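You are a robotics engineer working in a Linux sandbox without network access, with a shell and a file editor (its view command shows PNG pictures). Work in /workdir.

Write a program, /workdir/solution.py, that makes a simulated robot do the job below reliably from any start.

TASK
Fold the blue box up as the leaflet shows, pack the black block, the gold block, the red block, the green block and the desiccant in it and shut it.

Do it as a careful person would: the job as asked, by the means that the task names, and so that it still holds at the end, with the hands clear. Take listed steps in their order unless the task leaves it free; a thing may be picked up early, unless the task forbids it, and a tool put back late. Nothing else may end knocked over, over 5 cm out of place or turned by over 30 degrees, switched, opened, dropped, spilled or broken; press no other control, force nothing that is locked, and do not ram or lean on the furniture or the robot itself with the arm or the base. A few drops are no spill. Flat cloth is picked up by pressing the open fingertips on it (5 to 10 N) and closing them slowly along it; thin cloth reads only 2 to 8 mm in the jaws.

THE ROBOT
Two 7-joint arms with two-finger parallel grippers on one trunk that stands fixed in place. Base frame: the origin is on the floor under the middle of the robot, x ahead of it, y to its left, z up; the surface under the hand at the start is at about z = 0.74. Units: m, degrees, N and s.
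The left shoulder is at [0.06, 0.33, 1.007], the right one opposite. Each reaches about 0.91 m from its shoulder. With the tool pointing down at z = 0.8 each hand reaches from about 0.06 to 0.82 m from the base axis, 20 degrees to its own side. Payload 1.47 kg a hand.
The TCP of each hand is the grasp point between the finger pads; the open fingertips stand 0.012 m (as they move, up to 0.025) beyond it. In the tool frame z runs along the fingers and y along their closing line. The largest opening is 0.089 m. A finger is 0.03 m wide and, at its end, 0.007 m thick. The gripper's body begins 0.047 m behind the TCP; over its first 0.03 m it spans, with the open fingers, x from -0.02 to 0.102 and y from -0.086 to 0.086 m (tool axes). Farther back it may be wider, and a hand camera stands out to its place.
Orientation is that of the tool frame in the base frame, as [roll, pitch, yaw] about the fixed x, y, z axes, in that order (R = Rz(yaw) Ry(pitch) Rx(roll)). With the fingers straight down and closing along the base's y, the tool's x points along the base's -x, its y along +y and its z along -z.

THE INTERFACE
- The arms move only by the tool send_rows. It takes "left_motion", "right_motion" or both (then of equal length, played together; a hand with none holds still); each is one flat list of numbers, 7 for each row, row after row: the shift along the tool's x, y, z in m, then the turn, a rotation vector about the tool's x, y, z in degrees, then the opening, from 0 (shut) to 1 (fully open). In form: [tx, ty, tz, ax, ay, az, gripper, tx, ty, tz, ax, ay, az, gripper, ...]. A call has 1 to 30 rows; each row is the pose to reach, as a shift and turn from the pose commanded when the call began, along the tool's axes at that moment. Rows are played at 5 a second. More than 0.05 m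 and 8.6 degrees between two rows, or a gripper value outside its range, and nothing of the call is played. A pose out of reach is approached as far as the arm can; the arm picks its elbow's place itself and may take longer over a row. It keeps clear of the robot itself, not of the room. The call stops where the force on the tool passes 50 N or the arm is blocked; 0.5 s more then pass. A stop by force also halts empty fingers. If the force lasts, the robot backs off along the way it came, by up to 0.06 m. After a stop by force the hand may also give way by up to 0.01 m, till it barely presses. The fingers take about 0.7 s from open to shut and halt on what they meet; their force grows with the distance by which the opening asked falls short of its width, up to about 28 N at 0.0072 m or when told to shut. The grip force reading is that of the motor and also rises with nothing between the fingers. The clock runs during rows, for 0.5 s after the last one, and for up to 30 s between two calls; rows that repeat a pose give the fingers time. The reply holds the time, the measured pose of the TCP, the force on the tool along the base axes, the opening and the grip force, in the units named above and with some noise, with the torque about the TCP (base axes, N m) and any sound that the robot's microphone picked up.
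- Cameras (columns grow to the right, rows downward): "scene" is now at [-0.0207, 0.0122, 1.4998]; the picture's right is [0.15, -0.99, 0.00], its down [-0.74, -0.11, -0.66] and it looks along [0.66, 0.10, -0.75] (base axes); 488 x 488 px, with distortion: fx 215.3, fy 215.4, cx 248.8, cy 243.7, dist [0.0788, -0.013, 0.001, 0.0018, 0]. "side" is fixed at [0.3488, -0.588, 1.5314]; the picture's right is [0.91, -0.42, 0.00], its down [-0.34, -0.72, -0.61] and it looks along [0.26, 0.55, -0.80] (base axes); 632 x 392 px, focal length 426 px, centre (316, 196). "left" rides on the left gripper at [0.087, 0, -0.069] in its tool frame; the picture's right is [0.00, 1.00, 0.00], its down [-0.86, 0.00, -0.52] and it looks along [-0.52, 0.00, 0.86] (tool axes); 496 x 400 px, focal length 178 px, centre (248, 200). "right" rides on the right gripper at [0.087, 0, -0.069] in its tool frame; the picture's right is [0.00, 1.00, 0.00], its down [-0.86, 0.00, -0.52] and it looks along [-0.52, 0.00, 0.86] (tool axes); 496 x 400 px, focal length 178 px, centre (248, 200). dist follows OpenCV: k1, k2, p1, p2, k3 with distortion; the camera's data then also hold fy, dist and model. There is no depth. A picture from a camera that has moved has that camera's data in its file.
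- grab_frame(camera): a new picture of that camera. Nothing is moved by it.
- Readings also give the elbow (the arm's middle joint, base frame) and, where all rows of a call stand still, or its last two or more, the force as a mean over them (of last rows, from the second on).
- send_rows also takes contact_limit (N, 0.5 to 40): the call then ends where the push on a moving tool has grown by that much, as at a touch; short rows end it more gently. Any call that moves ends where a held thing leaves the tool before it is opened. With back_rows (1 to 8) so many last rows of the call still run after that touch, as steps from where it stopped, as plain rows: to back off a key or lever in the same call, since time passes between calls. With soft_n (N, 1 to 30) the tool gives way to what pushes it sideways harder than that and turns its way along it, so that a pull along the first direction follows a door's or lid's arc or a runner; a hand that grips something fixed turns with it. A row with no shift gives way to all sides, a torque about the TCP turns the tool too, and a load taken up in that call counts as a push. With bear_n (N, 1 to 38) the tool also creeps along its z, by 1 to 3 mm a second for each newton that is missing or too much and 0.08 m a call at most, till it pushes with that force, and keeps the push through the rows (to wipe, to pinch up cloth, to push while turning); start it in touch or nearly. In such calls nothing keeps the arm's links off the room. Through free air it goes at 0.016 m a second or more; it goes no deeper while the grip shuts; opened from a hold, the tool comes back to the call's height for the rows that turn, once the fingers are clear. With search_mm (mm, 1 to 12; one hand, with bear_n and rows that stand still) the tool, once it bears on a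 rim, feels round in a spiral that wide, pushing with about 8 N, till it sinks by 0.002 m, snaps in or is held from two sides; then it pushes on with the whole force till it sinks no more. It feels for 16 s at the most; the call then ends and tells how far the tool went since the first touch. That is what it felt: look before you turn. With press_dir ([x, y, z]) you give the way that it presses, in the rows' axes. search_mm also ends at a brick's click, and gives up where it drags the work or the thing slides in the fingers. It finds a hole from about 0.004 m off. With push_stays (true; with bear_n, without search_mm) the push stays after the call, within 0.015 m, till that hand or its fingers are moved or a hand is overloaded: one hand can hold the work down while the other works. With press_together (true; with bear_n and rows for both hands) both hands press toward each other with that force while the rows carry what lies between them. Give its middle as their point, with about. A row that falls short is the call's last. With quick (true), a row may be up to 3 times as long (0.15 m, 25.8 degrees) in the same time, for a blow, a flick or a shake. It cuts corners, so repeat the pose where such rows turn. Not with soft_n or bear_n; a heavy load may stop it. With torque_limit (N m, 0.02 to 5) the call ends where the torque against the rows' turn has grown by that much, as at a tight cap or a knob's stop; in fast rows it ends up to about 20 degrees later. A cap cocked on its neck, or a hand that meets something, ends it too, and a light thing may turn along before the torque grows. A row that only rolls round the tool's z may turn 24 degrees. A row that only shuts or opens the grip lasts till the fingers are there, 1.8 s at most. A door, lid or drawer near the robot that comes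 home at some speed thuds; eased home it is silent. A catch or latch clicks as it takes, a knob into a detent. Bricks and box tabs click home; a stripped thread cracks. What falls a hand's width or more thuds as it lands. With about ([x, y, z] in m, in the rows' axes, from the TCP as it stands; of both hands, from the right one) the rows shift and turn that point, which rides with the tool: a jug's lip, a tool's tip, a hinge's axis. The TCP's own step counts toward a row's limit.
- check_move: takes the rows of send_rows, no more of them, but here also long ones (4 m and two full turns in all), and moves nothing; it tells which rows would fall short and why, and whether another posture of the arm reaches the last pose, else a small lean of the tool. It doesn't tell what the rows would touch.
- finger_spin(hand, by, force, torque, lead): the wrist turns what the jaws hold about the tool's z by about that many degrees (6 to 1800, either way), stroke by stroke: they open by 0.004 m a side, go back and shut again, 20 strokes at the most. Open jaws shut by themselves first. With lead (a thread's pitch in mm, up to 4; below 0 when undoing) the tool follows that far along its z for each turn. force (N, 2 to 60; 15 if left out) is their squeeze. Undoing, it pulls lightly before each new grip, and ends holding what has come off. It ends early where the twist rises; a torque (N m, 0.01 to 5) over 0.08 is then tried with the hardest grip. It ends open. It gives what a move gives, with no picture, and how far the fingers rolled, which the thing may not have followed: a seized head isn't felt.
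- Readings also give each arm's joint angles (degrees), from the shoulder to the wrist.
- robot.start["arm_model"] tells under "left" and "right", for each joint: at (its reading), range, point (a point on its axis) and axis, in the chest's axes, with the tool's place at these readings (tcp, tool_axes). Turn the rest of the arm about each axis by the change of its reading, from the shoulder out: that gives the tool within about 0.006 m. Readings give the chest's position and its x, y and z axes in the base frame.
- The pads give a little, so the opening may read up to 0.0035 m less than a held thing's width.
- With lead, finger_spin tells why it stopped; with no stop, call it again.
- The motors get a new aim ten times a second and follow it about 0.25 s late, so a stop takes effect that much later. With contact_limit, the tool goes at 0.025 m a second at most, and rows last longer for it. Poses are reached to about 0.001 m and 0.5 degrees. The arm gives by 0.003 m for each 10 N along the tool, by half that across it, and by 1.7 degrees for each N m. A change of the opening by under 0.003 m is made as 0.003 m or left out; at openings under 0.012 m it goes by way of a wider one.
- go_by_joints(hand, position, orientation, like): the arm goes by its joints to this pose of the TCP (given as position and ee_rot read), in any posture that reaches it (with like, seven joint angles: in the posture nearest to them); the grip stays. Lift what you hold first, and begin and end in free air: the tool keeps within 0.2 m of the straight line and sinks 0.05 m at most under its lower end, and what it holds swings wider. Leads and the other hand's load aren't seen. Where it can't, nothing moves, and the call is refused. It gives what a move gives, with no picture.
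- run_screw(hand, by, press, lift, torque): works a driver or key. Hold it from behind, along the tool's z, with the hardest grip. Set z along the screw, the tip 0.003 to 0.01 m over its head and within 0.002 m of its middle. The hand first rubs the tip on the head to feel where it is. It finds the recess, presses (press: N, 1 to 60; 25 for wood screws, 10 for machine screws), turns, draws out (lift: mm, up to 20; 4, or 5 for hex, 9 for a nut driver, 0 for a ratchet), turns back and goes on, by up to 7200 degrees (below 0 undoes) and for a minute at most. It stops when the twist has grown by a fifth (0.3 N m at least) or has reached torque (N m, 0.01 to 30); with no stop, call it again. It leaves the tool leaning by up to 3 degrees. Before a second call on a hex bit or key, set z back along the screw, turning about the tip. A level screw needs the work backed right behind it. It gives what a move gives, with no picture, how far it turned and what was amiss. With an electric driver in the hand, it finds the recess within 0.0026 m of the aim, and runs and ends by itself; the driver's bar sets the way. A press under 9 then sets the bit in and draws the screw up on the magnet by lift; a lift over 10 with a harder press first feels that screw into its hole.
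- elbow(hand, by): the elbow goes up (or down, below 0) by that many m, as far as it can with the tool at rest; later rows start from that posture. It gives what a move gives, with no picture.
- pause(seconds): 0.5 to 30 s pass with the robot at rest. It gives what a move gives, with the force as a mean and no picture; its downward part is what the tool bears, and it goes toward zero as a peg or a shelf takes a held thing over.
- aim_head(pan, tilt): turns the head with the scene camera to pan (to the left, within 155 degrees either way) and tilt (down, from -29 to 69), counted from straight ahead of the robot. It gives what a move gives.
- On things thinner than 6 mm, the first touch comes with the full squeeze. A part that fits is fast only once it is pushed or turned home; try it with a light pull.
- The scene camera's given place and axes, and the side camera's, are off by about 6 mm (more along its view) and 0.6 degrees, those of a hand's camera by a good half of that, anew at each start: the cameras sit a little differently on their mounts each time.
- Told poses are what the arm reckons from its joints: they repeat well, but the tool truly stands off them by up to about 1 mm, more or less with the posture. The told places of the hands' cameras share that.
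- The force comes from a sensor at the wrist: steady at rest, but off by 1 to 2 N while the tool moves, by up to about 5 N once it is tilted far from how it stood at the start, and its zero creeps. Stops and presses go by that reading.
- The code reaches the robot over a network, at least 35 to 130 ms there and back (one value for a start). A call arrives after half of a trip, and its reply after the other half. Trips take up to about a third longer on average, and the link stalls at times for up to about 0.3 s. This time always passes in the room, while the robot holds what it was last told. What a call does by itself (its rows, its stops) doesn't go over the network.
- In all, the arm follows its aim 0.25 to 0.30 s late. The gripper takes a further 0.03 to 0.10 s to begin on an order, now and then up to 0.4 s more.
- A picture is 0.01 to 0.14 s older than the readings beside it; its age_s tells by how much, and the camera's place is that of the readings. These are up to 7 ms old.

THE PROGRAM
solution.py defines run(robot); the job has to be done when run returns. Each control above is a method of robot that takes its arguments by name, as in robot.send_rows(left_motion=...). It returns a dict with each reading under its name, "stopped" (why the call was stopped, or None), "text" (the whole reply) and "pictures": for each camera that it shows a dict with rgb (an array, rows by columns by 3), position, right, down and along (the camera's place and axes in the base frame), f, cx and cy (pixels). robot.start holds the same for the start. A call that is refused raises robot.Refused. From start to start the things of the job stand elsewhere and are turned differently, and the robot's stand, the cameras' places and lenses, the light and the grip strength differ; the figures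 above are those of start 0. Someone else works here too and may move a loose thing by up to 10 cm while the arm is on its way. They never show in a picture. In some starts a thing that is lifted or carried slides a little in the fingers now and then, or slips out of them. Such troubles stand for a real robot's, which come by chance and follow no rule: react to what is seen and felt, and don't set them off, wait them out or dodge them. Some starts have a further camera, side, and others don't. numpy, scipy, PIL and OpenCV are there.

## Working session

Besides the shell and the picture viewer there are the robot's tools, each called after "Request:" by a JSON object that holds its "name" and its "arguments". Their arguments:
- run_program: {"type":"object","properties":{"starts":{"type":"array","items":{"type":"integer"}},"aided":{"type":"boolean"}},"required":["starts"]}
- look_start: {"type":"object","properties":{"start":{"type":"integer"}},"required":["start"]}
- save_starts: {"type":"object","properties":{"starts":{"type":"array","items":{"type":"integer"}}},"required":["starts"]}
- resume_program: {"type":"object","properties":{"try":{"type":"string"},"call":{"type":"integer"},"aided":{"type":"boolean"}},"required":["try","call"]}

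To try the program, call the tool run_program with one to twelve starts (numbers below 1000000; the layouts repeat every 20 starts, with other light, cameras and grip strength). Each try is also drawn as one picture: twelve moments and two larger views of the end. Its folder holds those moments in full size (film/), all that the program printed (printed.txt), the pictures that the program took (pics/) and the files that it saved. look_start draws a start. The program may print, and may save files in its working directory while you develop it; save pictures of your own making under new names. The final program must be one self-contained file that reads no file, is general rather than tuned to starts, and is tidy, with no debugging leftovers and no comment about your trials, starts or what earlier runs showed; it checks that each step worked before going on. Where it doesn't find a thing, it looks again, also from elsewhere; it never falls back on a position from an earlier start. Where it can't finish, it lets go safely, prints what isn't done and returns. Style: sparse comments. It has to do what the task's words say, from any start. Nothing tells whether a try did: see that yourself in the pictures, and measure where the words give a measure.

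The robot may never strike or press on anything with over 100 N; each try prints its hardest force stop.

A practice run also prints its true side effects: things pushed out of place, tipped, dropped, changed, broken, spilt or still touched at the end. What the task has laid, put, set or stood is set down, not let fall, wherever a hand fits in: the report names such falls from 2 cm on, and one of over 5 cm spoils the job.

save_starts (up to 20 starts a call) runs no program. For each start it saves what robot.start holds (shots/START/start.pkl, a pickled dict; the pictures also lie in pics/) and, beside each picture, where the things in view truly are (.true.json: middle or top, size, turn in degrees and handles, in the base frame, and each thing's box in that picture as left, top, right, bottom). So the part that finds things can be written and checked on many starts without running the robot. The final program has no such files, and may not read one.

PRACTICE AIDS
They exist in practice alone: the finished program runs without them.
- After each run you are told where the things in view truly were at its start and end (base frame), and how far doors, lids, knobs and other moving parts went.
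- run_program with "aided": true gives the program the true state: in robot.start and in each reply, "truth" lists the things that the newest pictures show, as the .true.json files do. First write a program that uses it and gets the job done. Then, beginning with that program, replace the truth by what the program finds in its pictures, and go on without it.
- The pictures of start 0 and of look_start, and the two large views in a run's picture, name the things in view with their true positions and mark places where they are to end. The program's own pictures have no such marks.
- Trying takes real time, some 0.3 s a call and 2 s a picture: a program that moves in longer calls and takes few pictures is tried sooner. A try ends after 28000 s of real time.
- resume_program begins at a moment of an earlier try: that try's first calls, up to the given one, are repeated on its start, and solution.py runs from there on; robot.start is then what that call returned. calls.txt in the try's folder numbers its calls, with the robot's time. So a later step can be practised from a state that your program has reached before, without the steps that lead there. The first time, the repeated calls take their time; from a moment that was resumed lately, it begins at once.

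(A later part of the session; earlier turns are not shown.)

```bash
cd /workdir && cat fold.py
```

```text
# ---------------------------------------------------------------- making room

def side_poses(s, worker):
    """The worker's and the holder's axes for folding a side, and where the holder presses."""
    k = OWN[worker]
    return tool(-90 * k, 8, 90 - 90 * s), tool(90 + 90 * s, 30, -k * (90 + 10 * s)), (-30 * s, -20 * k)


def side_worker(job, s, frame=None):
    reach = {h: job.stretch(h, (X * s * 116, side_poses(s, h)[0], 0.5), frame) for h in HANDS}
    return max(HANDS, key=lambda h: reach[h] + 10 * (h == 'left') * s), max(reach.values())


BORDER = np.vstack([p.rim[p.cut][::2] for n, p in PANELS.items() if 'near' not in n or 'wing' in n])
FINGERS = np.array([(u, v, 0) for u, v in ((162, -20), (162, 20), (152, 115), (152, -110), (145, -225),
                                           (-20, 222), (20, 222), (-20, -385), (20, -385))])


def room(job, pose, points):
    """The least free distance round points of the box if it lay at a pose (x, y, yaw)."""
    points = points @ turn(Z, pose[2]).T + vec(*pose[:2], 0)
    clear = [np.linalg.norm((points - place)[:, :2], axis=1) - 28 for place, _ in job.items.values()]
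    return np.min([job.bench.room(points)] + clear)


def better_place(job):
    """A pose in which the blank lies on the bench, within reach and clear of other things; None if it does now."""
    now = vec(job.box['x'], job.box['y'], job.box['yaw'])

    def cost(pose):
        frame = vec(*pose[:2], job.box['z']), turn(Z, pose[2])
        reach = [side_worker(job, 1, frame)[1], wing_hands(job, frame)[1]]
        reach += [job.stretch(h, (vec(135, OWN[h] * 120, 12), tool(0), 0), frame) for h in HANDS]
        reach += [job.stretch(h, (vec(-20, -OWN[h] * 20, 5), tool(0), 0), frame) for h in HANDS]
        over = job.bench.edge + 14 - (BORDER @ frame[1].T)[:, 0].min() - pose[0]
        return (max(12 - room(job, pose, BORDER), 0) + max(8 - room(job, pose, FINGERS), 0) + 0.3 * max(over, 0)
                + 0.5 * max(35 - min(reach), 0) + 0.25 * abs(pose[2]) + 0.02 * np.hypot(*(pose - now)[:2]))

    goal = min((vec(job.bench.edge + x, now[1] + y, yaw) for x in range(110, 211, 10) for y in range(-100, 101, 10) for yaw in (-5, 0, 5)), key=cost)
    job.note('room', fm(now), '%.1f' % cost(now), fm(goal), '%.1f' % cost(goal), 'edge', job.bench.edge)  #D
    return goal if cost(goal) < cost(now) - 4 else None


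def make_room(job):
    """Draws the blank to a better place by its near side."""
    now, goal = vec(job.box['x'], job.box['y'], job.box['yaw']), better_place(job)
    if goal is None:
        return
    track = lambda via: np.r_[np.linspace(now, via, 5)[1:], np.linspace(via, goal, 5)[1:]]
    via = max((now + (goal - now) * (a, b, c) - X * back for a in (0, 1) for b in (0, 1) for c in (0, 1) for back in (0, 20)),
              key=lambda p: min([15] + [room(job, q, BORDER) for q in track(p)]) - 0.02 * (np.linalg.norm(p - now) + np.linalg.norm(goal - p)))
    wall = vec(-82.5, -30, 20)
    h = 'left' if min(now[1], goal[1]) > 60 else 'right'
    grip = wall, tool(-90 * OWN[h]), 0.6
    job.travel(job.top(), (h,), **{h: grip, OTHER[h]: (vec(0, OWN[OTHER[h]] * 300 - 30, 170), tool(0), 0)})
    job.confirm()
    job.lower(h, grip)
    job.go(**{h: (None, None, 0.)}, rest=2)
    if job.width(h) < 1:
        raise Mishap("the side isn't in the fingers")
    moves = [(job.inside(vec(*pose[:2], job.box['z'] + 0.5)), turn(Z, pose[2] - job.box['yaw'])) for pose in track(via)]
    job.go(**{h: [(t + Q @ wall, Q @ grip[1]) for t, Q in moves]}, step=12, twist=3, rest=1)
    job.note('  slid', hands=[h])  #D
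    job.go(**{h: [(None, None, 0.3), (job.way(h)[0] + Z * 70,)]})
    job.adopt({**job.box, **dict(zip(('x', 'y', 'yaw'), goal))})


# ---------------------------------------------------------------- folding the tray

class Flap:
    """A panel beyond a crease, worked by the pad of one hand's outer finger."""

    def __init__(self, job, h, hinge, out, length, R):
        self.job, self.h, self.hinge, self.out, self.length, self.R = job, h, np.array(hinge, float), out, length, R
        self.floor = self.depth = 0.

    def at(self, r, z, g=0.5, lean=0., side=1):
        R = turn(np.cross(Z, self.out), lean) @ self.R
        return pad(self.hinge + self.out * r + Z * z, R, g, self.out * side)

    def go(self, way, **args):
        self.job.go(**{self.h: way}, **args)

    def where(self, measured=True):
        tip, R, g = self.job.way(self.h, measured)
        p = 2 * tip - pad(tip, R, g, self.out)[0] - self.hinge
        return vec(p @ self.out, p[2])

    def force(self):
        f = self.job.force(self.h)
        return vec(f @ self.out, f[2])

    def feel_floor(self):
        r = self.length + 7
        self.go(self.at(r, 70))
        self.job.lower(self.h, self.at(r, 6))
        self.job.tare(self.h)
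        for z in (0.5, -1, -2.5, -4):
            self.go(self.at(r, z), step=3, rest=1)
            if self.force()[1] > 1.5:
                self.floor = z + self.force()[1] / 3
                break
        self.job.note('  floor %.1f' % self.floor, fm(self.force()))  #D

    def lift(self, rest, push, to, follow=0.3):
        """Pushes against the panel's edge and carries it up by friction; gives the angle reached."""
        L = self.length
        r, z = L * cos(rest), self.floor + (1 if rest else -1.2)
        self.depth = max(0., L * sin(rest) - 2)
        self.go([self.at(L + 7, self.where()[1]), self.at(L + 7, z + 1), self.at(r + 2, z)], step=8)
        self.go(self.at(r - 0.85 * push, z), step=3)
        out = [fm(self.where()), fm(self.force())]  #D
        if self.where()[0] < r - 7:
            self.job.note('  rode over', *out)  #D
            self.go(self.at(r - 8, 10), step=4)
            self.floor -= 0.7
            return 0.
        if not rest:
            self.hinge += self.out * np.clip(self.where()[0] - L, -4, 4)
        best, up = 0., vec(0, self.depth - self.floor)
        for _ in range(12):
            angle, aim = bearing(self.where() + up), self.where(False) + up
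            along = vec(cos(angle), sin(angle))
            out.append('%.0f:%.0f' % (angle, self.force() @ along))  #D
            if np.linalg.norm(self.force()) < 1:
                break
            best = angle
            if angle > to - 2:
                break
            goal = push * (np.interp(angle, (25, 50), (1, 0.55)) if rest else 1)
            aim = aim - along * np.clip(0.7 * (goal - self.force() @ along), -3, 3)
            rise = min(10., 1500 / L, to + 1 - angle) * vec(1, 2, 3) / 3
            self.go([self.at(*turn(Z, a)[:2, :2] @ aim - up, 0.5, -follow * max(0, angle + a - 15)) for a in rise], step=8)
        self.job.note('  lift', *out)  #D
        return best

    def erect(self, push, rest=0., first=26, to=52):
        """Stands the panel up from its resting angle."""
        L = self.length
        self.feel_floor()
        most = 0. if rest < 6 else 9 + 2 * min(rest, 40)
        for _ in range(5):
            reached = self.lift(0, push, first) if most < 12 else self.lift(max(3., 0.5 * (most - 9)), push, to)
            most = max(most, reached)
            if reached > to - 2:
                break
            self.job.wait(1)
        else:
            raise Mishap("a panel didn't come up")
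        self.go([self.at(L * cos(a) + 1.5 * sin(a) - np.interp(a, (55, 85), (5, 2)), L * sin(a) - self.depth - 3,
                         np.interp(a, (55, 75), (0.5, 0.35)), np.interp(a, (55, 85), (-10, -4))) for a in range(58, 89, 6)], step=6)

    def poke(self, a):
        r = self.length - 9
        return self.at(r * cos(a) + 1.5 * sin(a), 1.5 + r * sin(a) - 1.5 * cos(a), 0.35, np.interp(a, (95, 150), (-4, 5)))

    def overfold(self, over, force=0.):
        """Folds the standing panel far over, so that it springs back to about square."""
        self.go([self.poke(a) for a in np.linspace(95, over, 8)], step=8, rest=1)
        for _ in range(6):
            more = force - np.linalg.norm(self.force())
            if more < 0.7:
                break
            self.job.shift(self.h, -(self.out * 0.4 + Z) * min(5, more), rest=1)
        self.job.note('  over', hands=[self.h], names=['far side', 'near side', 'flap'])  #D
        self.job.wait(4)
        self.go([self.poke(a) for a in np.linspace(over, 75, 6)], step=12, rest=1)
        self.job.shift(self.h, Z * 70)


def fold_side(job, s):
    name, worker = SIDE[s] + ' side', side_worker(job, s)[0]
    R, holding, spot = side_poses(s, worker)
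    flap = Flap(job, worker, X * s * 81.5, X * s, 48, R)
    job.station(OTHER[worker], spot, holding, 30, worker, flap.at(55, 0), X * s * 3)
    if job.box[name] < 50:
        flap.erect(14, job.box[name])
    else:
        job.lower(worker, flap.poke(job.box[name] - 25))
        job.tare(worker)
    flap.overfold(148, 14)
    job.release(OTHER[worker])
    job.box.update({name: 88., SIDE[s] + ' front ear': -18., SIDE[s] + ' back ear': -18.})


def fold_ears(job, end):
    worker = 'left' if end > 0 else 'right'
    job.station(OTHER[worker], (-10, -30 * end), tool(0, 25, -90 * end), 15, worker, (vec(-110, 150 * end, 0), tool(0), 0.))
    for s in (-1, 1):
        name = f'{SIDE[s]} {END[end]} ear'
        if ear_is_in(job, name):
            continue
        side, over = job.box[SIDE[s] + ' side'], 144 if end > 0 else 164
        hinge, inward = vec(s * 81.5, 84.5 if end > 0 else -83.5, 1.5), vec(-s * sin(side - 2), 0, cos(side - 2))

        def at(a):
            R = tool(0, np.interp(a, (45, 100), (0, 10)), 90 + 90 * s)
            along, normal = Y * end * cos(a) + inward * sin(a), Y * end * sin(a) - inward * cos(a)
            reach = 15 * abs(normal @ R[:, 0]) + 6.7 * abs(normal @ R[:, 1]) + max(0., 20 * normal @ R[:, 2])
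            return np.linalg.solve([along, normal, Z], [38 + along @ hinge, 1.5 + reach + normal @ hinge, 12]), R, 0.

        start = job.box[name] - 26
        job.go(**{worker: (at(start)[0] + Z * 60, *at(start)[1:])})
        job.lower(worker, at(start))
        job.go(**{worker: [at(a) for a in np.linspace(start + 14, over, 14)]}, step=14, rest=15)
        job.note('  over', hands=[worker], names=[name])  #D
        job.go(**{worker: [at(a) for a in np.linspace(over, over / 2, 6)]}, step=14)
        job.shift(worker, Z * 60)
        job.box[name] = 0.58 * over
    job.release(OTHER[worker])


def ear_is_in(job, name):
    return job.box[name] > (74 if 'front' in name else 87)


FRONT = ('front wall', 'wall top', 'inner wall')
LATCHED = {**dict(zip(FRONT, (89.5, 92., 87.))), **{n: 90. for n in PANELS if 'side' in n or 'front ear' in n}}


def fold_front(job):
    """Stands the front wall up and rolls it over the ears till its tabs click into the base."""
    if 'front wall' in job.worked:
        job.locate(*FRONT)
    job.station('right', (-10, -30), tool(0, 25, -90), 28, 'left', (vec(0, 175, 0), tool(0, 8, 90), 0.5), Y * 3)
    if job.box['front wall'] < 25:
        raise_front(job)
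    roll_front(job)
    for u in (0, -45, 45):
        job.go(left=(vec(u, 80, 62), tool(0), 0.), rest=1)
        job.tare('left')
        for z in range(50, 34, -4):
            job.go(left=(vec(u, 80, z),), rest=1)
            if job.force('left')[2] > 22:
                break
        job.note('  seat', hands=['left'], names=FRONT)  #D
        job.go(left=(vec(u, 80, 70),))
        if job.clicks > 1:
            break
    job.release('right')
    job.box.update(LATCHED if job.clicks else zip(FRONT, (50., 50., 10.)))


def raise_front(job):
    flap = Flap(job, 'left', Y * 136, Y, 54.5, tool(0, 8, 90))
    flap.erect(9, sum(job.box[n] for n in FRONT), 44)
    flap.R = tool(0)
    flap.go([flap.at(1.5, 36, 0.3), flap.at(1.5, 30, 0.3), flap.at(1.5, 30, 0)], step=8, rest=2)
    job.note('  grip', hands=['left'], names=FRONT)  #D
    if job.width('left') < 1:
        raise Mishap("the front wall isn't in the fingers")
    flap.hinge -= Y * 49.5
    carry = lambda a: flap.at(49.5 * cos(a) + 1.5, 24 + 49.5 * sin(a), 0)
    flap.go([carry(a) for a in range(15, 91, 5)], step=6, rest=10)
    job.note('  up', hands=['left'], names=FRONT)  #D
    flap.go([carry(a) for a in (80, 70, 60)], step=8)
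    job.shift('left', 0, 0.7)
    job.shift('left', vec(0, 10, 50))
    job.box.update(zip(FRONT, (47., 30., 2.)))


def roll_front(job):
    flap = Flap(job, 'left', (0, 0, 0), Y, 0, tool(0))
    flap.go([flap.at(162, 120, 0, 25), flap.at(162, 65, 0, 25)], rest=1)
    job.tare('left')

    def roll(a):
        wall = np.interp(a, (120, 165, 185), (72, 82, 89))
        top = vec(86.5 + 49.5 * cos(wall), 1.5 + 49.5 * sin(wall))
        bend = wall + np.interp(a, (120, 165, 225), (45, 70, 85))
        r, z = top + 7 * vec(cos(bend), sin(bend)) + 37 * vec(cos(a), sin(a)) + 1.5 * vec(sin(a), -cos(a))
        lean = np.interp(a, (180, 225), (25, 0))
        face = 88.5 + 45 * cos(wall) + np.interp(a, (135, 165), (8, 0))
        return flap.at(r, z, np.interp(a, (120, 150), (0, 1)) * (face - r) / cos(lean) / STROKE, lean, -1)

    flap.go([flap.at(136, 72, 0, 25), flap.at(112, 85, 0, 25), roll(105), roll(120)], step=8)
    for a in range(135, 226, 15):
        flap.go([roll(a - 10), roll(a - 5), roll(a)], step=6)
        if a in (165, 195, 225): job.note('  roll%d' % a, hands=['left'], names=FRONT)  #D
        if job.force('left')[2] > 25:
            raise Mishap("the front wall doesn't roll over")
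    flap.go(flap.at(50, 7, 38.5 / STROKE, 0, -1), step=5, rest=1)
    flap.go([flap.at(88 if w else 83.3, 7, w / STROKE) for w in (28, 20, 14, 0)], step=3, rest=3)
    job.note('  pinch', hands=['left'], names=FRONT)  #D
    flap.go((vec(0, 83, 8), None, 0.4), rest=2)
    flap.go((vec(0, 83, 70), tool(0), 0.4))
```

```bash
cd /workdir && cat lid2.py
```

```text
# ---------------------------------------------------------------- the lid

LID = ('back wall', 'lid', 'flap')


def lid_axes(a):
    """Along a lid that is turned by a, and out of its inner face."""
    return vec(0, -cos(a), sin(a)), vec(0, sin(a), cos(a))


def lid_point(wall, a, along, inward=0.):
    d, n = lid_axes(a)
    return vec(0, -86.5, 1.5) + 49 * lid_axes(wall)[0] + along * d + inward * n


def lid_angles(box):
    return box['back wall'], box['back wall'] + box['lid']


def hold_tray(job, start):
    job.station('left', (-10, 0), tool(0, 25, 90), 25, 'right', start, -Y * 2)


def raise_back(job):
    """Lifts the end of the lid, pinches it and carries it over till the back wall stands."""
    flap = Flap(job, 'right', Y * -86.5, -Y, 253.5, tool(0, 8, -90))
    hold_tray(job, flap.at(270, 0))
    for _ in range(3):
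        wall, a = lid_angles(job.box)
        end = lid_point(wall, a, 163) + 41.5 * lid_axes(a + job.box['flap'])[0]
        if end[2] > 24:
            break
        flap.feel_floor()
        flap.lift(bearing(vec(253, end[2])) * (end[2] > 6), 6, 32)
        job.wait(2)
        flap.go([flap.at(285 * cos(b), 285 * sin(b)) for b in (30, 22)], rest=1)
        job.box.update({'back wall': 8., 'lid': 3.})
        job.locate(*LID)
    else:
        raise Mishap("the lid's end doesn't come up")
    low = max(3., bearing(vec(-86.5 - end[1], end[2])) - 9)
    flap.go([flap.at(282, max(50, end[2] + 20)), flap.at(282, end[2] + 10, 1, 27), flap.at(278 * cos(low), 278 * sin(low) - 3, 1, 27)], step=20)
    flap.go([flap.at(239 * cos(b), 239 * sin(b), 1, np.interp(b, (5, 25), (27, 32))) for b in np.linspace(low, 48, 10)], step=15)
    hold = lambda b, g=0., r=238.: (vec(0, -86.5, 1.5) + lid_axes(b)[0] * r, tool(0, 90 - b, -90), g)
    flap.go(hold(52, 0, 235), rest=2, step=10)
    job.note('  grip', hands=['right'], names=LID)  #D
    if job.width('right') < 1:
        raise Mishap("the lid isn't in the fingers")
    flap.go([hold(b) for b in range(56, 105, 4)], step=18, rest=20)
    job.note('  up', hands=['right'], names=LID)  #D
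    flap.go([hold(b) for b in range(98, 49, -6)], step=25)
    flap.go(hold(50, 0.7), rest=1)
    flap.go(hold(50, 0.7, 300))
    job.release('left')
    job.box.update(zip(LID, (42., 6., 0.)))


def bend_wing(job, s):
    """Pinches a wing of the raised lid and rolls it up."""
    def at(t, along=118., g=0.):
        wall, a = lid_angles(job.box)
        d, n = lid_axes(a)
        return lid_point(wall, a, along) + X * s * 77.5 + 31 * (X * s * cos(t) + n * sin(t)), turn(d, s * t) @ tool(0, 90 - a, -90), g

    name = SIDE[s] + ' wing'
    rest = job.box[name]
    hold_tray(job, at(rest, 240, 0.8))
    job.go(right=[at(rest, 240, 0.8), at(rest, 170, 0.8)], rest=1)
    job.lower('right', at(rest, 118, 0.8))
    job.go(right=at(rest), rest=2)
    job.note('  grip', hands=['right'], names=LID + (name,))  #D
    if job.width('right') < 1:
        raise Mishap("the wing isn't in the fingers")
    job.go(right=[at(t) for t in np.linspace(rest, 80, 9)[1:]], twist=5, rest=18)
    job.note('  up', hands=['right'], names=LID + (name,))  #D
    job.go(right=[at(t) for t in (70, 60, 50, 40)], twist=5)
    job.go(right=at(40, 118, 0.4), rest=2)
    job.go(right=at(40, 240, 0.4))
    job.release('left')
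    job.box[name] = 40.


def bend_flap(job):
    """Pinches the flap, lays the lid down under it and folds the flap over."""
    def at(k, r=27., g=0.):
        wall, a = (1 - k) * vec(*lid_angles(job.box))
        b = a + (1 - k) * job.box['flap'] + 90 * k
        return lid_point(wall, a, 163) + lid_axes(b)[0] * r, tool(0, 90 - b, -90), g

    hold_tray(job, at(0, 100, 0.9))
    job.go(right=at(0, 100, 0.9), rest=1)
    job.lower('right', at(0, 26, 0.9))
    job.go(right=at(0, 26), rest=2)
    job.note('  grip', hands=['right'], names=LID)  #D
    if job.width('right') < 1:
        raise Mishap("the flap isn't in the fingers")
    job.go(right=[at(k) for k in np.linspace(0, 1, 13)[1:]], step=12, twist=5)
    Flap(job, 'right', Y * -298.5, -Y, 36, tool(0, 8, -90)).overfold(min(172, 156 + 0.2 * job.box['flap']))
    job.release('left')
    job.box.update(zip(LID, (8., 7., 90.)))


def wing_pose(s, h):
    return turn(X, -OWN[h] * (22 if s > 0 else 15)) @ tool(90 - 90 * s, 13, 90 - 90 * s)


def wing_hands(job, frame=None):
    """Which hand takes which wing, and how much reach is left then."""
    def reach(hands):
        return min(job.stretch(h, (vec(s * u, v, z), wing_pose(s, h), 0), frame)
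                   for s, h in hands.items() for u, v, z in ((132, -225, 44), (115, 25, 65)))

    hands = max(({1: h, -1: OTHER[h]} for h in HANDS), key=lambda hands: min(reach(hands), 45) + 25 * (hands[1] == 'right'))
    return hands, reach(hands)


def carry_lid(job):
    """Squeezes the wings in from both sides and carries the lid over by them, into the tray."""
    hands = wing_hands(job)[0]

    def at(s, a, t, clear=0.):
        R, (wall0, a0) = wing_pose(s, hands[s]), lid_angles(job.box)
        wall = np.interp(a, (min(a0, 99), 100), (wall0, 91))
        u = 79 + np.interp(t, (0, 40, 60, 78, 100), (41, 31.4, 20.5, 8.5, -4.5)) + np.interp(t, (60, 90), (-3, 0)) + clear
        point = lid_point(wall, a, np.interp(a, (15, 100, 158), (98, 102, 110)), 41 * sin(min(t, 80)) - 13)
        return point + X * s * u + 15 * R[:, 0], R, 0.

    def both(points, **args):
        job.go(**{h: [at(s, *p) for p in points] for s, h in hands.items()}, **args)

    job.travel(job.top(), HANDS, **{h: at(s, lid_angles(job.box)[1], 30, 10) for s, h in hands.items()})
    job.confirm()
    a0 = lid_angles(job.box)[1]
    both([(a0, 30, 10)], step=20)
    both([(a0, t) for t in range(40, 101, 10)], step=6, rest=1)
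    names = LID + ('far wing', 'near wing')  #D
    job.note('  squeeze', hands=HANDS, names=names)  #D
    for b in (70, 110, 135, 156):
        if b > a0:
            both([(a, 100) for a in np.linspace(a0, b, 9)[1:]], step=12)
            a0 = b
            job.note('  a%d' % b, hands=HANDS, names=names)  #D
    both([(a0, 100, 25)], step=8)
    job.go(**{h: (job.way(h)[0] + Z * 90,) for h in HANDS})
    job.box.update({'back wall': 91., 'lid': 62., 'far wing': 88., 'near wing': 88.})


def tuck_lid(job):
    """Presses the lid down with one hand while the other tucks the flap in behind the front wall."""
    pressing, tucking = tool(0, 22, -90), tool(0, 40, 90)
    press = lambda a: (lid_point(90, a, 118, -1.5) + Z * 2.5, pressing, 0.)

    def tuck(a, f):
        hinge, (d, n) = lid_point(90, a, 163), lid_axes(a + f)
        r = min(30., (hinge[2] - 63.5) / -d[2])
        return hinge + r * d - 1.5 * n + vec(0, 5.1, -4.3), tucking, 0.

    a0 = min(lid_angles(job.box)[1], 158)
    job.travel(job.top(), HANDS, right=press(a0 - 8), left=(vec(0, 125, 0), tucking, 0.))
    job.confirm()
    job.lower('right', press(a0 - 6))
    job.tare('right')
    job.go(right=press(158), left=[(vec(0, 120, 85),), tuck(158, 60)], step=12, rest=1)
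    job.tare('left')
    names = LID + ('far wing', 'near wing')  #D
    for a, f in ((158, 85), (160, 103), (164, 104), (168, 102), (172, 95)):
        job.go(right=press(a), left=tuck(a, f), step=5, rest=1)
        job.note('  a%d' % a, hands=HANDS, names=names)  #D
        if job.force('right')[2] > 9:
            raise Mishap("the lid doesn't go in")
    job.shift('left', vec(0, 25, 15))
    for a in (176, 179, 180.5, 182):
        job.go(right=press(a), step=4, rest=1)
        job.note('  a%d' % a, hands=['right'], names=names)  #D
        if job.force('right')[2] > 6:
            break
    job.wait(4)
    job.shift('right', Z * 60)
    job.box.update(zip(LID, (90., 90., 90.)))
```

```bash
cd /workdir && cat pack2.py main.py dev.py
```

```text
# ---------------------------------------------------------------- packing

SLOTS = dict(zip(ITEMS, ((44, 31), (44, -38), (-3, 31), (-3, -38), (-48, -3.5))))


def gap(points, solids):
    """Least distance from points to boxes (middle, axes, half sizes); below zero inside."""
    least = np.inf
    for middle, axes, half in solids:
        d = np.abs((points - middle) @ axes) - half
        least = min(least, (np.linalg.norm(np.maximum(d, 0), axis=1) + np.minimum(d.max(1), 0)).min())
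    return least


def item_pose(job, name):
    place, yaw = job.items[name]
    return job.inside(place), yaw - job.box['yaw']


def obstacles(job, but):
    """The box's panels and the other things, as boxes in the box's frame."""
    solids = []
    for name, (R, t) in frames({**job.box, 'x': 0, 'y': 0, 'z': 0, 'yaw': 0}).items():
        low, high = PANELS[name].corners.min(0) - Z * 1.5, PANELS[name].corners.max(0) + Z * 1.5
        solids.append((t + R @ (low + high) / 2, R, (high - low) / 2))
    for name in set(job.items) - {but}:
        (place, yaw), (width, height) = item_pose(job, name), SIZES[name]
        shapes = [(a, 17.5, 9) for a in (0, 45, 90, 135)] if name == 'desiccant' else [(yaw, width / 2, width / 2)]
        solids += [(place + Z * height / 2, turn(Z, a), vec(x, y, height / 2)) for a, x, y in shapes]
    return solids[1:]


class Carry:
    """One way to take a thing to its slot: the hand, the camera's azimuth, the lean and the spare opening."""

    def __init__(self, job, name, h, cam, lean, spare):
        self.job, self.name, self.h, self.cam, self.lean, self.spare = job, name, h, cam, lean, spare
        self.width, self.height = SIZES[name]
        self.aside, self.sunk = 3 if name == 'desiccant' else 7, 0.

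    def at(self, foot, cam, up=0.):
        point = foot + Z * (self.height / 2 - 1 + 4 * sin(self.lean) + self.sunk + up) + 10 * sin(self.lean) * vec(cos(cam), sin(cam), 0)
        return point, tool(cam, self.lean, cam + 180)

    def start(self):
        foot, yaw = item_pose(self.job, self.name)
        return foot, self.cam + wrap(yaw - self.cam, 90) * (self.name != 'desiccant')

    def grasp(self, up=0.):
        return self.at(*self.start(), up) + ((self.width + self.spare) / STROKE,)

    def entry(self, up=0.):
        return self.at(vec(*SLOTS[self.name], 3) - X * self.aside, 0, up)

    def path(self):
        """Low over the bench, and no higher than it must over the wall."""
        foot, cam = self.start()
        if max(abs(foot[:2])) < 135 or foot[0] < 140:
            up = 60 if foot[1] > -90 else 110
            return [self.at(foot, cam, up - foot[2]), self.entry(up - 3), self.entry(57)]
        gate = vec(150, np.clip(foot[1], -40, 60), 0)
        via = vec(max(foot[0], 165), gate[1] - 20, 0) if foot[1] < -70 else (foot + gate) / 2
        return [self.at(foot, cam, 44), self.at(via, cam / 2, 44), self.at(gate, 0, 44), self.at(gate - X * 25, 0, 60), self.entry(57)]

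    def clearance(self, ways, spare, solids):
        points = hand_points(self.width + spare)
        points = np.vstack([points @ R.T + p for p, R, *_ in ways])
        x, y, z = (points @ self.job.axes.T + self.job.origin * (1, 1, 0)).T
        behind = (np.interp(y, self.job.bench.ys, self.job.bench.wall) + 0.36 * z - x)[z > 40].min()
        return min(gap(points[points[:, 2] < 130], solids), 4 + behind / 3, 8)

    def holds(self):
        return abs(self.job.width(self.h) + 1 - self.width) < 9

    def set_down(self, foot, cam, aside=0.):
        """Goes down beside a place, moves over, lowers the thing till what is under it bears it, and lets go."""
        job, h = self.job, self.h
        job.tare(h)
        try:
            job.go(**{h: self.at(foot - X * aside, cam, 7)}, step=5, carrying=True, contact_limit=10)
        except Mishap:
            early = job.tip(h)[2] - self.at(foot, cam)[0][2]
            if early > 18 or not self.holds():
                raise
            self.sunk += early + 3
        job.go(**{h: self.at(foot, cam, 4)}, step=4, carrying=True)
        for up in (0, -2.5, -5, -7.5, -10, -13):
            job.go(**{h: self.at(foot, cam, up)}, step=4, rest=1, carrying=True)
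            if job.force(h)[2] > 3:
                break
        job.note('  down', up, hands=[h])  #D
        job.go(**{h: (None, None, (job.width(h) + 10) / STROKE)}, rest=2)
        job.shift(h, Z * 65)


def plan_carry(job, name):
    solids, yaw, plans = obstacles(job, name), item_pose(job, name)[1], []
    cams = np.arange(-120, 121, 20) if name == 'desiccant' else wrap(yaw + np.arange(4) * 90)
    for cam in cams[abs(cams) < 126]:
        for lean in range(-5, 41, 5):
            carry = Carry(job, name, None, cam, lean, 0)
            path = carry.path() + [carry.entry(25), carry.entry(), carry.grasp()[:2]]
            room = min(carry.clearance(path[1:-1], 8, solids), 6)
            reach = {h: min(job.stretch(h, (*w, 0.5)) for w in path) for h in HANDS}
            h = max(HANDS, key=reach.get)
            for spare in (26, 18, 12):
                clear = carry.clearance([carry.grasp(up) for up in (0, 20, 45)], spare, solids)
                score = (min(room, clear + spare / 4 - 3, clear + 1, reach[h] / 2)
                         + 0.1 * (clear + room + spare / 3 + min(reach[h], 60) / 6 - abs(cam) / 30 - abs(lean - 15) / 5))
                plans.append((score, Carry(job, name, h, cam, lean, spare)))
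                plans[-1][1].why = score, cam, lean, spare, room, clear, reach[h]  #D
    return max(plans, key=lambda p: p[0])[1]


def look_for(job, name):
    """Looks over the bench from more and more places till a thing is found."""
    views = []
    for u, v in ((40, 20), (140, 0), (120, 200), (120, -200), (-80, 0)):
        job.travel(job.top(), **{h: (vec(u, v + OWN[h] * 140, 190), tool(0, 15, 180), 1.) for h in HANDS})
        views += job.look()
        job.spot(views[-2:], [name], (0, 39))
        if name in job.items:
            return
    raise Failed(f'the {name} is not in sight')


def sight(job, name, views):
    """Measures a thing from close by; True if it is about where it was thought to be."""
    place, yaw = job.items[name]
    found = fit_item(views, name, [place], yaw)
    job.note_item(name, *found)  #D
    if found[2] < 0.6:
        job.spot(views, [name], (0, 39))
        return False
    job.items[name] = found[:2]
    return np.linalg.norm(found[0] - place) < 6 and (name == 'desiccant' or abs(wrap(found[1] - yaw, 90)) < 8)


def is_packed(job, name):
    if name not in job.items:
        return False
    foot, yaw = item_pose(job, name)
    return np.abs(foot - (*SLOTS[name], 0)).max() < 9 and (name == 'desiccant' or abs(wrap(yaw, 90)) < 15)


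def take(job, name):
    """Finds a thing afresh and grips it, unless it turns out to lie in its slot."""
    for _ in range(6):
        if name not in job.items:
            look_for(job, name)
        if is_packed(job, name):
            return None
        carry = plan_carry(job, name)
        h, side = carry.h, -OWN[carry.h]
        job.note('  plan', h, fm(carry.why))  #D
        aside = vec(0, side * max(250, side * carry.start()[0][1] + 310), 170), tool(0), 1.
        job.travel(job.top(), **{h: carry.grasp(), OTHER[h]: aside})
        for up in (75, 30):
            job.go(**{h: carry.grasp(up)}, rest=1)
            if not sight(job, name, job.look(h)):
                break
        else:
            break
    else:
        raise Mishap(f"the {name} doesn't show clearly")
    job.go(**{h: carry.grasp(28)}, rest=1)
    job.tare(h)
    job.go(**{h: carry.grasp()}, step=5, contact_limit=8)
    job.go(**{h: (None, None, 0.)}, rest=2)
    job.note('  grip', hands=[h])  #D
    if not carry.holds():
        raise Mishap(f"the {name} isn't in the fingers")
    return carry


def pack(job, name):
    carry = take(job, name)
    if carry is None:
        return
    h, (foot, cam), path = carry.h, carry.start(), carry.path()
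    slot = vec(*SLOTS[name], 3)
    try:
        job.go(**{h: path}, step=20, carrying=True, rest=2)
        job.note('  carried', hands=[h])  #D
        carry.set_down(slot, 0, carry.aside)
        job.items[name] = job.origin + job.axes @ slot, job.box['yaw']
    except Mishap:
        job.wait()
        if not carry.holds():
            job.items.pop(name)
            raise
        job.go(**{h: [(vec(*job.way(h)[0][:2], path[-1][0][2]),)] + path[-2::-1]}, step=20, carrying=True, rest=2)
        carry.set_down(foot, cam)
        raise


def seen_packed(job, name):
    """Checks all that should be in the box against the last look at it."""
    for other in ITEMS:
        if is_packed(job, other): job.note_item(other, *job.items[other], max(shows(v, other, job.items[other][0]) for v in job.views))  #D
        if is_packed(job, other) and max(shows(v, other, job.items[other][0]) for v in job.views) < 0.7:
            sight(job, other, job.views)
    return is_packed(job, name)


# ---------------------------------------------------------------- the job

def back_off(job):
    """Lets go and draws both hands back along their fingers."""
    for h in HANDS:
        job.aim[h] = job.measured(h)
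    held = [h for h in HANDS if job.width(h) > max(1, job.grip[h] * STROKE + 1)]
    for ways in ({h: (None, None, min(1., job.width(h) / STROKE + 0.15)) for h in held},
                 {h: (job.way(h)[0] - job.way(h)[1][:, 2] * 60,) for h in HANDS}):
        with suppress(Mishap):
            job.go(**ways, step=15, rest=1, slack=100) if ways else None


def until(job, what, creases, done, step, *args, tries=4):
    """Repeats a step till a look at the box shows that it has worked."""
    for again in range(tries):
        job.note('STEP', what)  #D
        try:
            if again and step is not make_room and job.box['near side'] > 80 and lid_angles(job.box)[1] < 90:
                make_room(job)
            step(job, *args)
        except Mishap as mishap:
            print(f'{what}: {mishap}')
            back_off(job)
        job.review(*creases)
        if done():
            return
    raise Failed(what)


def fold_tray(job):
    for s in (-1, 1):
        if s > 0:
            until(job, 'making room', [], lambda: better_place(job) is None, make_room)
        name = SIDE[s] + ' side'
        until(job, 'folding the ' + name, [name, SIDE[s] + ' front ear', SIDE[s] + ' back ear'], lambda: job.box[name] > 80, fold_side, s)
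    for end in (1, -1):
        ears = [f'{SIDE[s]} {END[end]} ear' for s in SIDE]
        until(job, f'folding the {END[end]} ears', ears, lambda: all(ear_is_in(job, n) for n in ears), fold_ears, end)
    until(job, 'rolling the front wall', FRONT[:1], lambda: job.box['front wall'] > 83, fold_front)
    job.box.update(LATCHED)
    job.worked -= set(LATCHED)


def fold_lid(job):
    until(job, 'raising the back wall', LID, lambda: lid_angles(job.box)[1] > 30, raise_back)
    for s in (1, -1):
        name = SIDE[s] + ' wing'
        until(job, 'bending the ' + name, ['back wall', 'lid', name], lambda: job.box[name] > 28, bend_wing, s)
    until(job, 'bending the flap', LID, lambda: job.box['flap'] > 75, bend_flap)


def fill(job):
    for name in ITEMS * 3:
        if not is_packed(job, name):
            until(job, 'packing the ' + name, [], lambda: seen_packed(job, name), pack, name, tries=6)
    if not all(is_packed(job, name) for name in ITEMS):
        raise Failed('packing')


def shut(job):
    until(job, 'turning the lid over', LID[:2], lambda: lid_angles(job.box)[1] > 140, carry_lid)
    until(job, 'shutting the lid', ['lid'], lambda: lid_angles(job.box)[1] > 176.5, tuck_lid)


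def run(robot):
    job = Job(robot)
    job = Dev(robot)  #D
    try:
        job.survey()
        fold_tray(job)
        fold_lid(job)
        fill(job)
        shut(job)
        print('The box is folded, packed and shut.')
    except (Failed, Mishap) as failure:
        back_off(job)
        print('Not done:', failure)

import pickle, time
_t0 = time.time()
_log = open('log.txt', 'w'); _rec = open('rec.pkl', 'wb')
def print(*a): _log.write(' '.join(str(x) for x in a)+'\n'); _log.flush()
def fm(a): return '['+' '.join('%.0f' % x if abs(x) >= 20 else '%.1f' % x for x in a)+']'
def short(n): return ''.join(w[0] for w in n.split()).upper() if ' ' in n else n

class Dev(Job):
    def __init__(s, robot):
        s.T = {}; super().__init__(robot); s.keep(robot.start)
    def keep(s, o):
        for t in o.get('truth') or []:
            s.T[t['name'].replace('blue box ', '').replace('left', 'far').replace('right', 'near').replace('lid wing', 'wing').replace('lid flap', 'flap')] = dict(t, t=s.last['time'])
    def call(s, name, **args):
        try: o = super().call(name, **args)
        except Mishap as e: print('   REFUSED', name, e); raise
        s.keep(o); s.calls = getattr(s, 'calls', 0) + 1
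        pickle.dump({k: v for k, v in o.items() if k not in ('pictures', 'truth') or name == 'grab_frame' and k != 'truth'} | {'call': name, 'box': s.box, 'fix': s.fix, 'wood': s.wood, 'T': {k: v for k, v in s.T.items() if s.last['time'] - v['t'] < 1}, 'time': s.last['time'], 'w': [s.width(h) for h in HANDS]}, _rec); _rec.flush()
        odd = [l[:200] for l in o['text'].split('\n') if not l.startswith(('time', 'left_', 'right_', 'chest', 'head', 'left joints', 'right joints', 'stops so far')) and 'as much as was asked' not in l]
        if odd and name not in ('grab_frame', 'go_by_joints'): print('   !!', s.last['time'], odd)
    def fresh(s): return {k: v for k, v in s.T.items() if s.last['time'] - v['t'] < 0.9}
    def note(s, tag, *more, hands=(), names=()):
        T = s.fresh()
        if tag == 'STEP': more += ('call', s.calls, 'real %.0f cpu %.0f' % (time.time() - _t0, time.process_time()))
        print('%5.1f' % s.last['time'], tag, *more, *['%s%s F%s w%.0f' % (h[0], fm(s.tip(h)), fm(s.force(h)), s.width(h)) for h in hands],
              *['%s=%.0f' % (short(n), T[n]['now']) for n in names if n in T])
    def note_box(s, box, share):
        T = s.fresh(); b = T.get('blue box')
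        e = fm([box['x'] - 1000 * b['centre'][0], box['y'] - 1000 * b['centre'][1], wrap(box['yaw'] - b['yaw'] + 180)]) if b else ''
        bad = ['%s=%.0f/%s' % (short(n), box[n], '%.0f' % T[n]['now'] if n in T else '') for n in PANELS if n != 'base' and (abs(box[n] - s.shown.get(n, 0)) > 3 or n in T and abs(box[n] - T[n]['now']) > 3.5)]
        s.shown = dict(box)
        print('%5.1f' % s.last['time'], ' box', fm([box['x'], box['y'], box['yaw']]), '%.2f' % share, e, *bad)
    shown = {}
    def note_item(s, name, place, yaw, share):
        t = s.T.get(name)
        print('   ', name[:5], '%.2f' % share, *([] if place is None else [fm(place[:2]), fm([*(place[:2] - 1000 * vec(*t['centre'][:2])), wrap(yaw - t['yaw'], 90) * (name != 'desiccant')]) if t else '']))
    def unwind(s, h):
        q = s.last[h + '_joint angles']; super().unwind(h); s.note('unwind', h, fm(q[:3]), fm(s.last[h + '_joint angles']))
```

```bash
cd /workdir && cat sm.py mk.sh && ls runs | tail -15 && for d in runs/059*; do echo == $d; awk '/STEP raising the back/{p=1} /STEP bending the far wing/{p=0} p' $d/log.txt | cut -c1-220; done
```

```text
import sys,glob,re
pat=sys.argv[2] if len(sys.argv)>2 else None
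for d in sorted(glob.glob('runs/%s*'%sys.argv[1])):
    L=open(d+'/log.txt').read().split('\n'); print('==',d)
    steps=[l for l in L if 'STEP' in l]; seen=set()
    for l in L:
        m=re.search(r'STEP (.*) call',l)
        if m:
            if m.group(1) in seen: print('  AGAIN',l)
            seen.add(m.group(1)); continue
        if pat and re.search(pat,l): print(l[:190]); continue
        if '!!' in l and not re.search('held thing left|click',l): print(l[:210])
        elif l and not re.match(r' *\d|  ',l) or 'REFUSED' in l: print(l[:190])
        elif ' box ' in l:
            m=re.search(r'\] (\d\.\d\d) (?:\[(\S+) (\S+) (\S+)\])?',l)
            if float(m.group(1))<0.62 or m.group(2) and max(abs(float(m.group(2))),abs(float(m.group(3))))>3: print(l[:150])
    print('  last:',steps[-1] if steps else '')
    p=open(d+'/printed.txt').read().strip()
    if p: print(p[-600:])
#!/bin/bash
cd /workdir; touch lid2.py pack2.py; cat core.py eyes.py things.py job.py dev.py fold.py lid2.py pack2.py main.py ${1:-} > solution.py; python3 -m py_compile solution.py && echo built
058_start2
058_start5
058_start9
059_start20
059_start23
059_start24
059_start26
059_start27
059_start28
059_start30
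059_start32
059_start34
059_start35
059_start36
059_start37
== runs/059_start20
360.8 STEP raising the back wall call 245 real 931 cpu 14
364.8  box [510 -30 -1.7] 0.80 [0.4 1.1 0.3]
374.4  box [512 -29 -1.9] 0.75 [0.7 1.6 0.1]
379.4   floor -0.4 [-0.3 1.9]
391.9   lift [254 0.6] [7.5 3.5] 0:8 6:6 11:6 17:5 23:6 29:4 33:4
396.1  box [511 -29 -2.0] 0.86 [0.4 1.7 0.0] lid=6/
402.7   floor 0.2 [-0.1 3.7]
   !! 407.0 ['stopped in row 3 (right hand): the held thing left the tool; the commanded pose is now the measured one']
414.8   lift [253 1.7] [8.7 0.2] 5:9 11:2 17:3 23:3 29:4 33:3
418.9  box [512 -12.8 -2.1] 0.80 [1.2 2.2 -0.1]
424.6   floor 1.2 [-1.4 2.0]
435.4   lift [249 1.9] [3.5 0.2] 5:4 11:3 17:4 23:5 29:3 33:4
439.5  box [513 5.1 -2.1] 0.77 [1.3 2.1 -0.1]
raising the back wall: the lid's end doesn't come up
446.4  box [512 3.4 -1.8] 0.88 [0.3 0.4 0.2] flap=-4/ NBE=96/93
446.4 STEP raising the back wall call 310 real 1134 cpu 22
446.4 room [512 3.4 -1.8] 4.9 [512 -27 0.0] 0.6 edge 372.0
453.9  box [513 4.0 -1.7] 0.86 [0.8 1.0 0.3] NBE=98/93
460.0   slid r[-82 -63 20] F[-0.1 0.2 0.0] w3
467.4  box [510 -26 -0.2] 0.81 [-0.0 0.8 -0.2] flap=-0/1
474.9  box [511 -27 -0.2] 0.84 [-0.9 1.7 -0.2]
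484.3   grip r[-0.4 -232 188] F[1.1 -1.7 0.8] w3 flap=-6
492.1   up r[-0.6 -29 232] F[3.7 -1.3 -0.9] w3 BW=85 flap=-5
505.9  box [511 -29 -0.2] 0.84 [0.0 0.6 -0.2] BW=38/ lid=12/14 flap=7/-1
== runs/059_start23
398.4 STEP raising the back wall call 253 real 991 cpu 14
403.6 unwind right [5.2 -13.8 24] [-7.2 10.0 4.0 111 -0.7 59 -2.8]
406.4  box [401 58 -0.5] 0.72 [-1.1 0.4 -0.5]
414.7  box [402 57 -0.5] 0.77 [-0.9 0.4 -0.5]
420.4   floor -0.2 [0.0 2.5]
433.5   lift [252 -0.1] [7.7 4.5] 0:8 5:5 11:5 17:5 23:6 29:3 33:2
437.8  box [402 58 -0.5] 0.84 [-1.1 0.7 -0.5] lid=6/ flap=3/1
449.2   grip r[0.7 -232 186] F[-2.5 -2.8 1.3] w3 flap=-5
457.2   up r[0.1 -28 232] F[-3.0 -1.2 -0.3] w3 BW=82 flap=-5
470.6  box [401 55 -0.3] 0.81 [-0.8 -1.5 -0.3] BW=39/ lid=10/14 flap=9/-1
== runs/059_start24
369.4 STEP raising the back wall call 249 real 912 cpu 14
373.6  box [542 -86 -1.6] 0.73 [0.6 -1.0 0.4] FW=90/89
383.6  box [543 -86 -1.7] 0.86 [0.8 0.9 0.3]
387.8   floor 1.5 [-0.5 3.1]
400.7   lift [253 1.3] [5.8 0.4] -0:6 6:5 12:5 17:5 23:6 29:4 33:4
405.1  box [544 -87 -1.7] 0.80 [1.7 0.2 0.3] lid=7/
416.2   grip r[0.6 -234 187] F[-2.1 -1.7 0.8] w3 flap=-5
424.0   up r[0.6 -29 234] F[-2.7 -1.1 0.5] w3 BW=82 flap=-4
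437.6  box [544 -90 -1.2] 0.77 [0.9 -1.9 -0.2] BW=39/ lid=11/14 flap=10/-1
== runs/059_start26
373.3 STEP raising the back wall call 252 real 916 cpu 14
377.4  box [491 -79 -2.1] 0.76 [0.2 -0.1 -0.1] FW=90/89
387.0  box [492 -79 -1.9] 0.75 [-0.0 0.5 0.1]
392.4   floor -0.4 [0.1 1.9]
405.3   lift [253 -0.1] [7.4 1.3] 0:7 6:5 12:5 17:5 23:6 29:3 33:4
409.5  box [492 -79 -2.1] 0.79 [0.1 0.7 -0.1] lid=7/
420.6   grip r[-0.6 -232 187] F[-1.9 -1.9 0.3] w3 flap=-5
428.5   up r[-0.8 -29 233] F[1.9 -0.8 -1.1] w3 BW=85 flap=-4
442.0  box [492 -82 -1.8] 0.81 [0.1 -0.6 0.2] BW=39/ lid=11/14 flap=8/-1
== runs/059_start27
373.3 STEP raising the back wall call 247 real 898 cpu 14
380.0 unwind right [4.2 -13.8 17.1] [-5.6 9.8 2.4 111 -0.6 59 -3.7]
382.1  box [417 4.6 1.2] 0.74 [-2.1 0.6 0.2]
390.9  box [417 4.6 1.3] 0.77 [-3.0 1.6 0.3]
397.0   floor 0.3 [0.1 4.0]
409.9   lift [253 0.6] [10.1 4.8] 0:10 6:6 12:5 17:5 23:5 29:5 33:3
414.1  box [417 4.5 1.2] 0.84 [-2.8 1.5 0.2] lid=7/
420.9   floor 0.2 [-0.1 3.5]
   !! 425.0 ['stopped in row 3 (right hand): the held thing left the tool; the commanded pose is now the measured one']
433.0   lift [253 1.6] [10.0 -0.4] 5:10 11:4 17:3 23:5 29:4 33:3
437.3  box [416 17.6 1.3] 0.81 [-2.6 1.6 0.3]
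448.3   grip r[0.5 -232 187] F[0.6 -2.2 0.8] w3 flap=-4
456.2   up r[0.7 -30 233] F[2.2 -0.1 1.4] w3 BW=78 flap=-5
469.7  box [415 21 2.0] 0.84 [-0.8 0.1 0.0] BW=35/34 lid=13/14 flap=5/-1
== runs/059_start28
376.8 STEP raising the back wall call 249 real 889 cpu 14
382.0 unwind right [2.5 -10.1 30] [-4.2 9.8 0.8 111 -0.2 59 1.5]
384.7  box [421 86 -4.6] 0.76 [-1.1 1.3 0.4]
391.8  box [422 86 -4.7] 0.89 [-0.1 1.4 0.3]
397.2   floor -0.3 [-0.0 2.2]
410.5   lift [253 0.4] [9.5 5.4] 0:9 6:6 12:5 17:5 23:5 29:4 33:3
414.8  box [422 86 -4.9] 0.88 [-0.0 1.2 0.1] lid=7/
426.1   grip r[-0.5 -231 187] F[0.9 -2.0 1.3] w3 flap=-6
434.0   up r[-0.7 -29 232] F[-0.6 -1.1 -0.8] w3 flap=-5
447.8  box [422 83 -4.6] 0.83 [-1.4 -0.5 0.4] BW=38/ lid=12/15 flap=9/-1 FBE=96/ NBE=97/
== runs/059_start30
353.6 STEP raising the back wall call 242 real 925 cpu 14
357.6  box [453 18.5 1.2] 0.81 [-0.3 -0.5 0.2] FW=90/89 NBE=95/92
365.0  box [453 18.7 1.2] 0.81 [0.1 0.7 0.2] NBE=91/92
369.3   floor 1.1 [-0.3 1.8]
381.8   lift [252 0.6] [6.9 2.1] -0:7 6:5 11:5 17:5 23:5 29:4 33:3
386.0  box [453 18.9 1.2] 0.87 [-0.0 0.9 0.2] lid=7/
392.6   floor 0.3 [-0.0 3.8]
   !! 396.5 ['stopped in row 3 (right hand): the held thing left the tool; the commanded pose is now the measured one']
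404.2   lift [253 2.0] [8.4 0.2] 5:8 11:3 17:4 23:4 29:3 33:3
408.4  box [452 36 1.4] 0.90 [-0.7 0.1 0.4]
415.1   floor 0.5 [0.1 4.5]
425.9   lift [249 1.6] [4.5 0.4] 5:5 11:4 17:5 23:4 29:3 33:5
430.1  box [451 51 1.7] 0.89 [-0.8 0.4 0.7]
raising the back wall: the lid's end doesn't come up
437.2  box [452 51 1.7] 0.74 [0.0 -0.3 0.7]
437.2 STEP raising the back wall call 305 real 1121 cpu 21
437.2 room [452 51 1.7] 22.6 [442 31 0.0] 0.4 edge 272.0
444.7  box [453 51 1.7] 0.89 [0.9 -0.3 0.7] NBE=95/91
450.8   slid r[-95 -47 21] F[0.1 0.3 0.0] w3
458.2  box [441 31 0.3] 0.86 [-0.3 0.1 0.3] NBE=95/91
467.7  box [441 31 0.4] 0.83 [-0.1 0.1 0.4] NBE=92/91
477.3   grip r[-0.2 -232 188] F[1.0 -2.0 1.3] w3 flap=-5
485.1   up r[0.0 -29 234] F[2.3 -0.9 -0.6] w3 BW=83 flap=-4
498.8  box [440 28 0.2] 0.77 [0.2 -2.8 0.2] BW=39/ flap=10/-1
== runs/059_start32
349.2 STEP raising the back wall call 241 real 842 cpu 14
356.1 unwind right [-89 -9.9 108] [-4.6 10.0 1.4 111 -0.2 59 -5.1]
358.1  box [495 30 1.0] 0.76 [-1.5 0.4 0.0] FW=90/89
367.8  box [496 30 1.2] 0.86 [-1.6 1.4 0.2]
372.8   floor -0.0 [-0.3 2.9]
385.4   lift [253 0.5] [7.1 3.7] 0:7 5:6 11:6 17:5 23:5 29:4 33:3
389.6  box [497 31 1.0] 0.83 [-0.2 1.8 0.0] lid=7/
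400.5   grip r[0.7 -231 187] F[0.7 -1.7 0.9] w3 flap=-5
408.3   up r[0.5 -29 232] F[1.3 -0.1 1.4] w3 BW=81 flap=-5
421.3  box [496 28 1.2] 0.83 [-0.8 -1.2 0.2] BW=39/ lid=10/15 flap=13/-1 FBE=97/ NBE=96/
== runs/059_start34
345.4 STEP raising the back wall call 240 real 864 cpu 13
349.3  box [478 56 0.9] 0.80 [-1.8 -0.2 -0.1]
358.6  box [480 56 0.7] 0.77 [0.1 1.1 -0.3]
363.6   floor -0.3 [-0.4 2.1]
376.0   lift [253 0.4] [6.1 4.8] 0:6 6:5 11:6 17:5 23:4 29:5 33:3
380.1  box [480 57 0.5] 0.81 [0.5 1.1 -0.5] lid=7/
390.9   grip r[-0.2 -232 187] F[-0.7 -2.3 0.7] w3 flap=-6
399.4   up r[-0.2 -27 231] F[-3.7 -0.3 0.4] w3 BW=83 flap=-5
412.1  box [479 55 1.3] 0.76 [-1.1 -1.1 0.3] BW=38/ lid=12/14 flap=6/-1
== runs/059_start35
361.8 STEP raising the back wall call 242 real 936 cpu 15
365.8  box [530 -29 -3.2] 0.77 [1.5 -0.4 -0.2]
375.6  box [531 -29 -3.1] 0.86 [0.7 -0.1 -0.1]
380.0   floor 1.1 [-0.2 1.9]
393.0   lift [252 0.9] [5.1 2.2] -0:5 5:6 11:6 17:5 23:5 29:4 33:4
397.3  box [531 -29 -3.1] 0.84 [1.5 0.1 -0.1] lid=7/
408.3   grip r[-0.2 -233 187] F[-1.4 -2.0 0.4] w3 flap=-5
416.1   up r[-1.2 -29 234] F[-4.1 -1.3 0.1] w3 BW=83 flap=-4
431.3  box [531 -31 -2.9] 0.79 [-0.1 -0.7 -0.9] BW=38/ lid=13/14 flap=5/-1
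== runs/059_start36
393.7 STEP raising the back wall call 252 real 930 cpu 13
398.8  box [413 144 0.2] 0.83 [1.2 -0.9 -0.8] FW=90/89
406.0  box [413 145 0.4] 0.81 [1.0 0.2 -0.6]
411.6   floor 0.1 [-0.2 3.4]
424.9   lift [252 0.4] [7.0 2.7] 0:7 6:6 11:6 17:5 23:5 29:4 33:3
429.2  box [413 145 0.3] 0.88 [1.3 0.0 -0.7] lid=6/
436.4   floor 0.2 [-0.6 3.6]
   !! 440.5 ['stopped in row 3 (right hand): the held thing left the tool; the commanded pose is now the measured one']
448.7   lift [253 1.0] [8.3 0.3] 5:8 11:3 17:3 23:4 29:4 33:5
453.0  box [414 158 0.3] 0.84 [0.7 -0.5 -0.7]
464.2   grip r[0.4 -231 187] F[0.7 -1.2 0.4] w3 flap=-4
472.2   up r[0.1 -29 234] F[-0.4 0.4 1.3] w3 BW=78 flap=-4
486.4  box [413 158 0.1] 0.75 [0.2 -2.0 0.1] BW=37/ lid=11/15 flap=9/-1
== runs/059_start37
374.4 STEP raising the back wall call 263 real 922 cpu 15
378.2  box [540 -77 -1.8] 0.76 [-0.7 1.1 0.2]
385.5  box [541 -77 -1.8] 0.88 [-0.1 1.1 0.2]
390.5   floor 0.1 [0.2 3.4]
402.8   lift [253 0.6] [7.0 3.2] 0:7 6:6 11:5 17:5 23:5 29:4 33:3
406.9  box [541 -77 -1.9] 0.88 [-0.3 1.3 0.1] lid=6/
413.4   floor 0.3 [-0.4 3.8]
   !! 417.2 ['stopped in row 3 (right hand): the held thing left the tool; the commanded pose is now the measured one']
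424.9   lift [253 1.8] [6.6 0.7] 5:7 11:3 17:3 23:3 29:4 33:3
429.0  box [541 -58 -1.8] 0.89 [-0.3 1.5 0.2]
435.6   floor 0.3 [-0.1 3.9]
446.7   lift [249 1.8] [3.6 0.0] 5:4 11:3 17:4 23:3 29:3 33:4
450.8  box [541 -39 -1.5] 0.87 [-0.4 1.6 0.5]
raising the back wall: the lid's end doesn't come up
458.2  box [541 -41 -1.6] 0.85 [0.5 0.2 0.4]
458.2 STEP raising the back wall call 327 real 1098 cpu 23
458.2 room [541 -41 -1.6] 13.6 [540 -81 0.0] 4.8 edge 420.0
465.7  box [543 -40 -1.5] 0.83 [1.6 1.2 0.5]
471.7   slid r[-84 -73 20] F[-0.2 0.7 3.2] w3
479.0  box [538 -81 -0.1] 0.77 [-0.3 0.7 -0.1]
488.1  box [542 -86 -0.2] 0.86 [-0.4 1.4 -0.2]
497.5   grip r[0.1 -232 188] F[0.5 -2.0 1.4] w3 flap=-5
505.3   up r[0.1 -29 234] F[2.3 -0.5 -0.3] w3 BW=83 flap=-4
517.6  box [541 -86 -0.2] 0.80 [1.1 -0.4 -0.2] BW=38/ flap=9/-1
```

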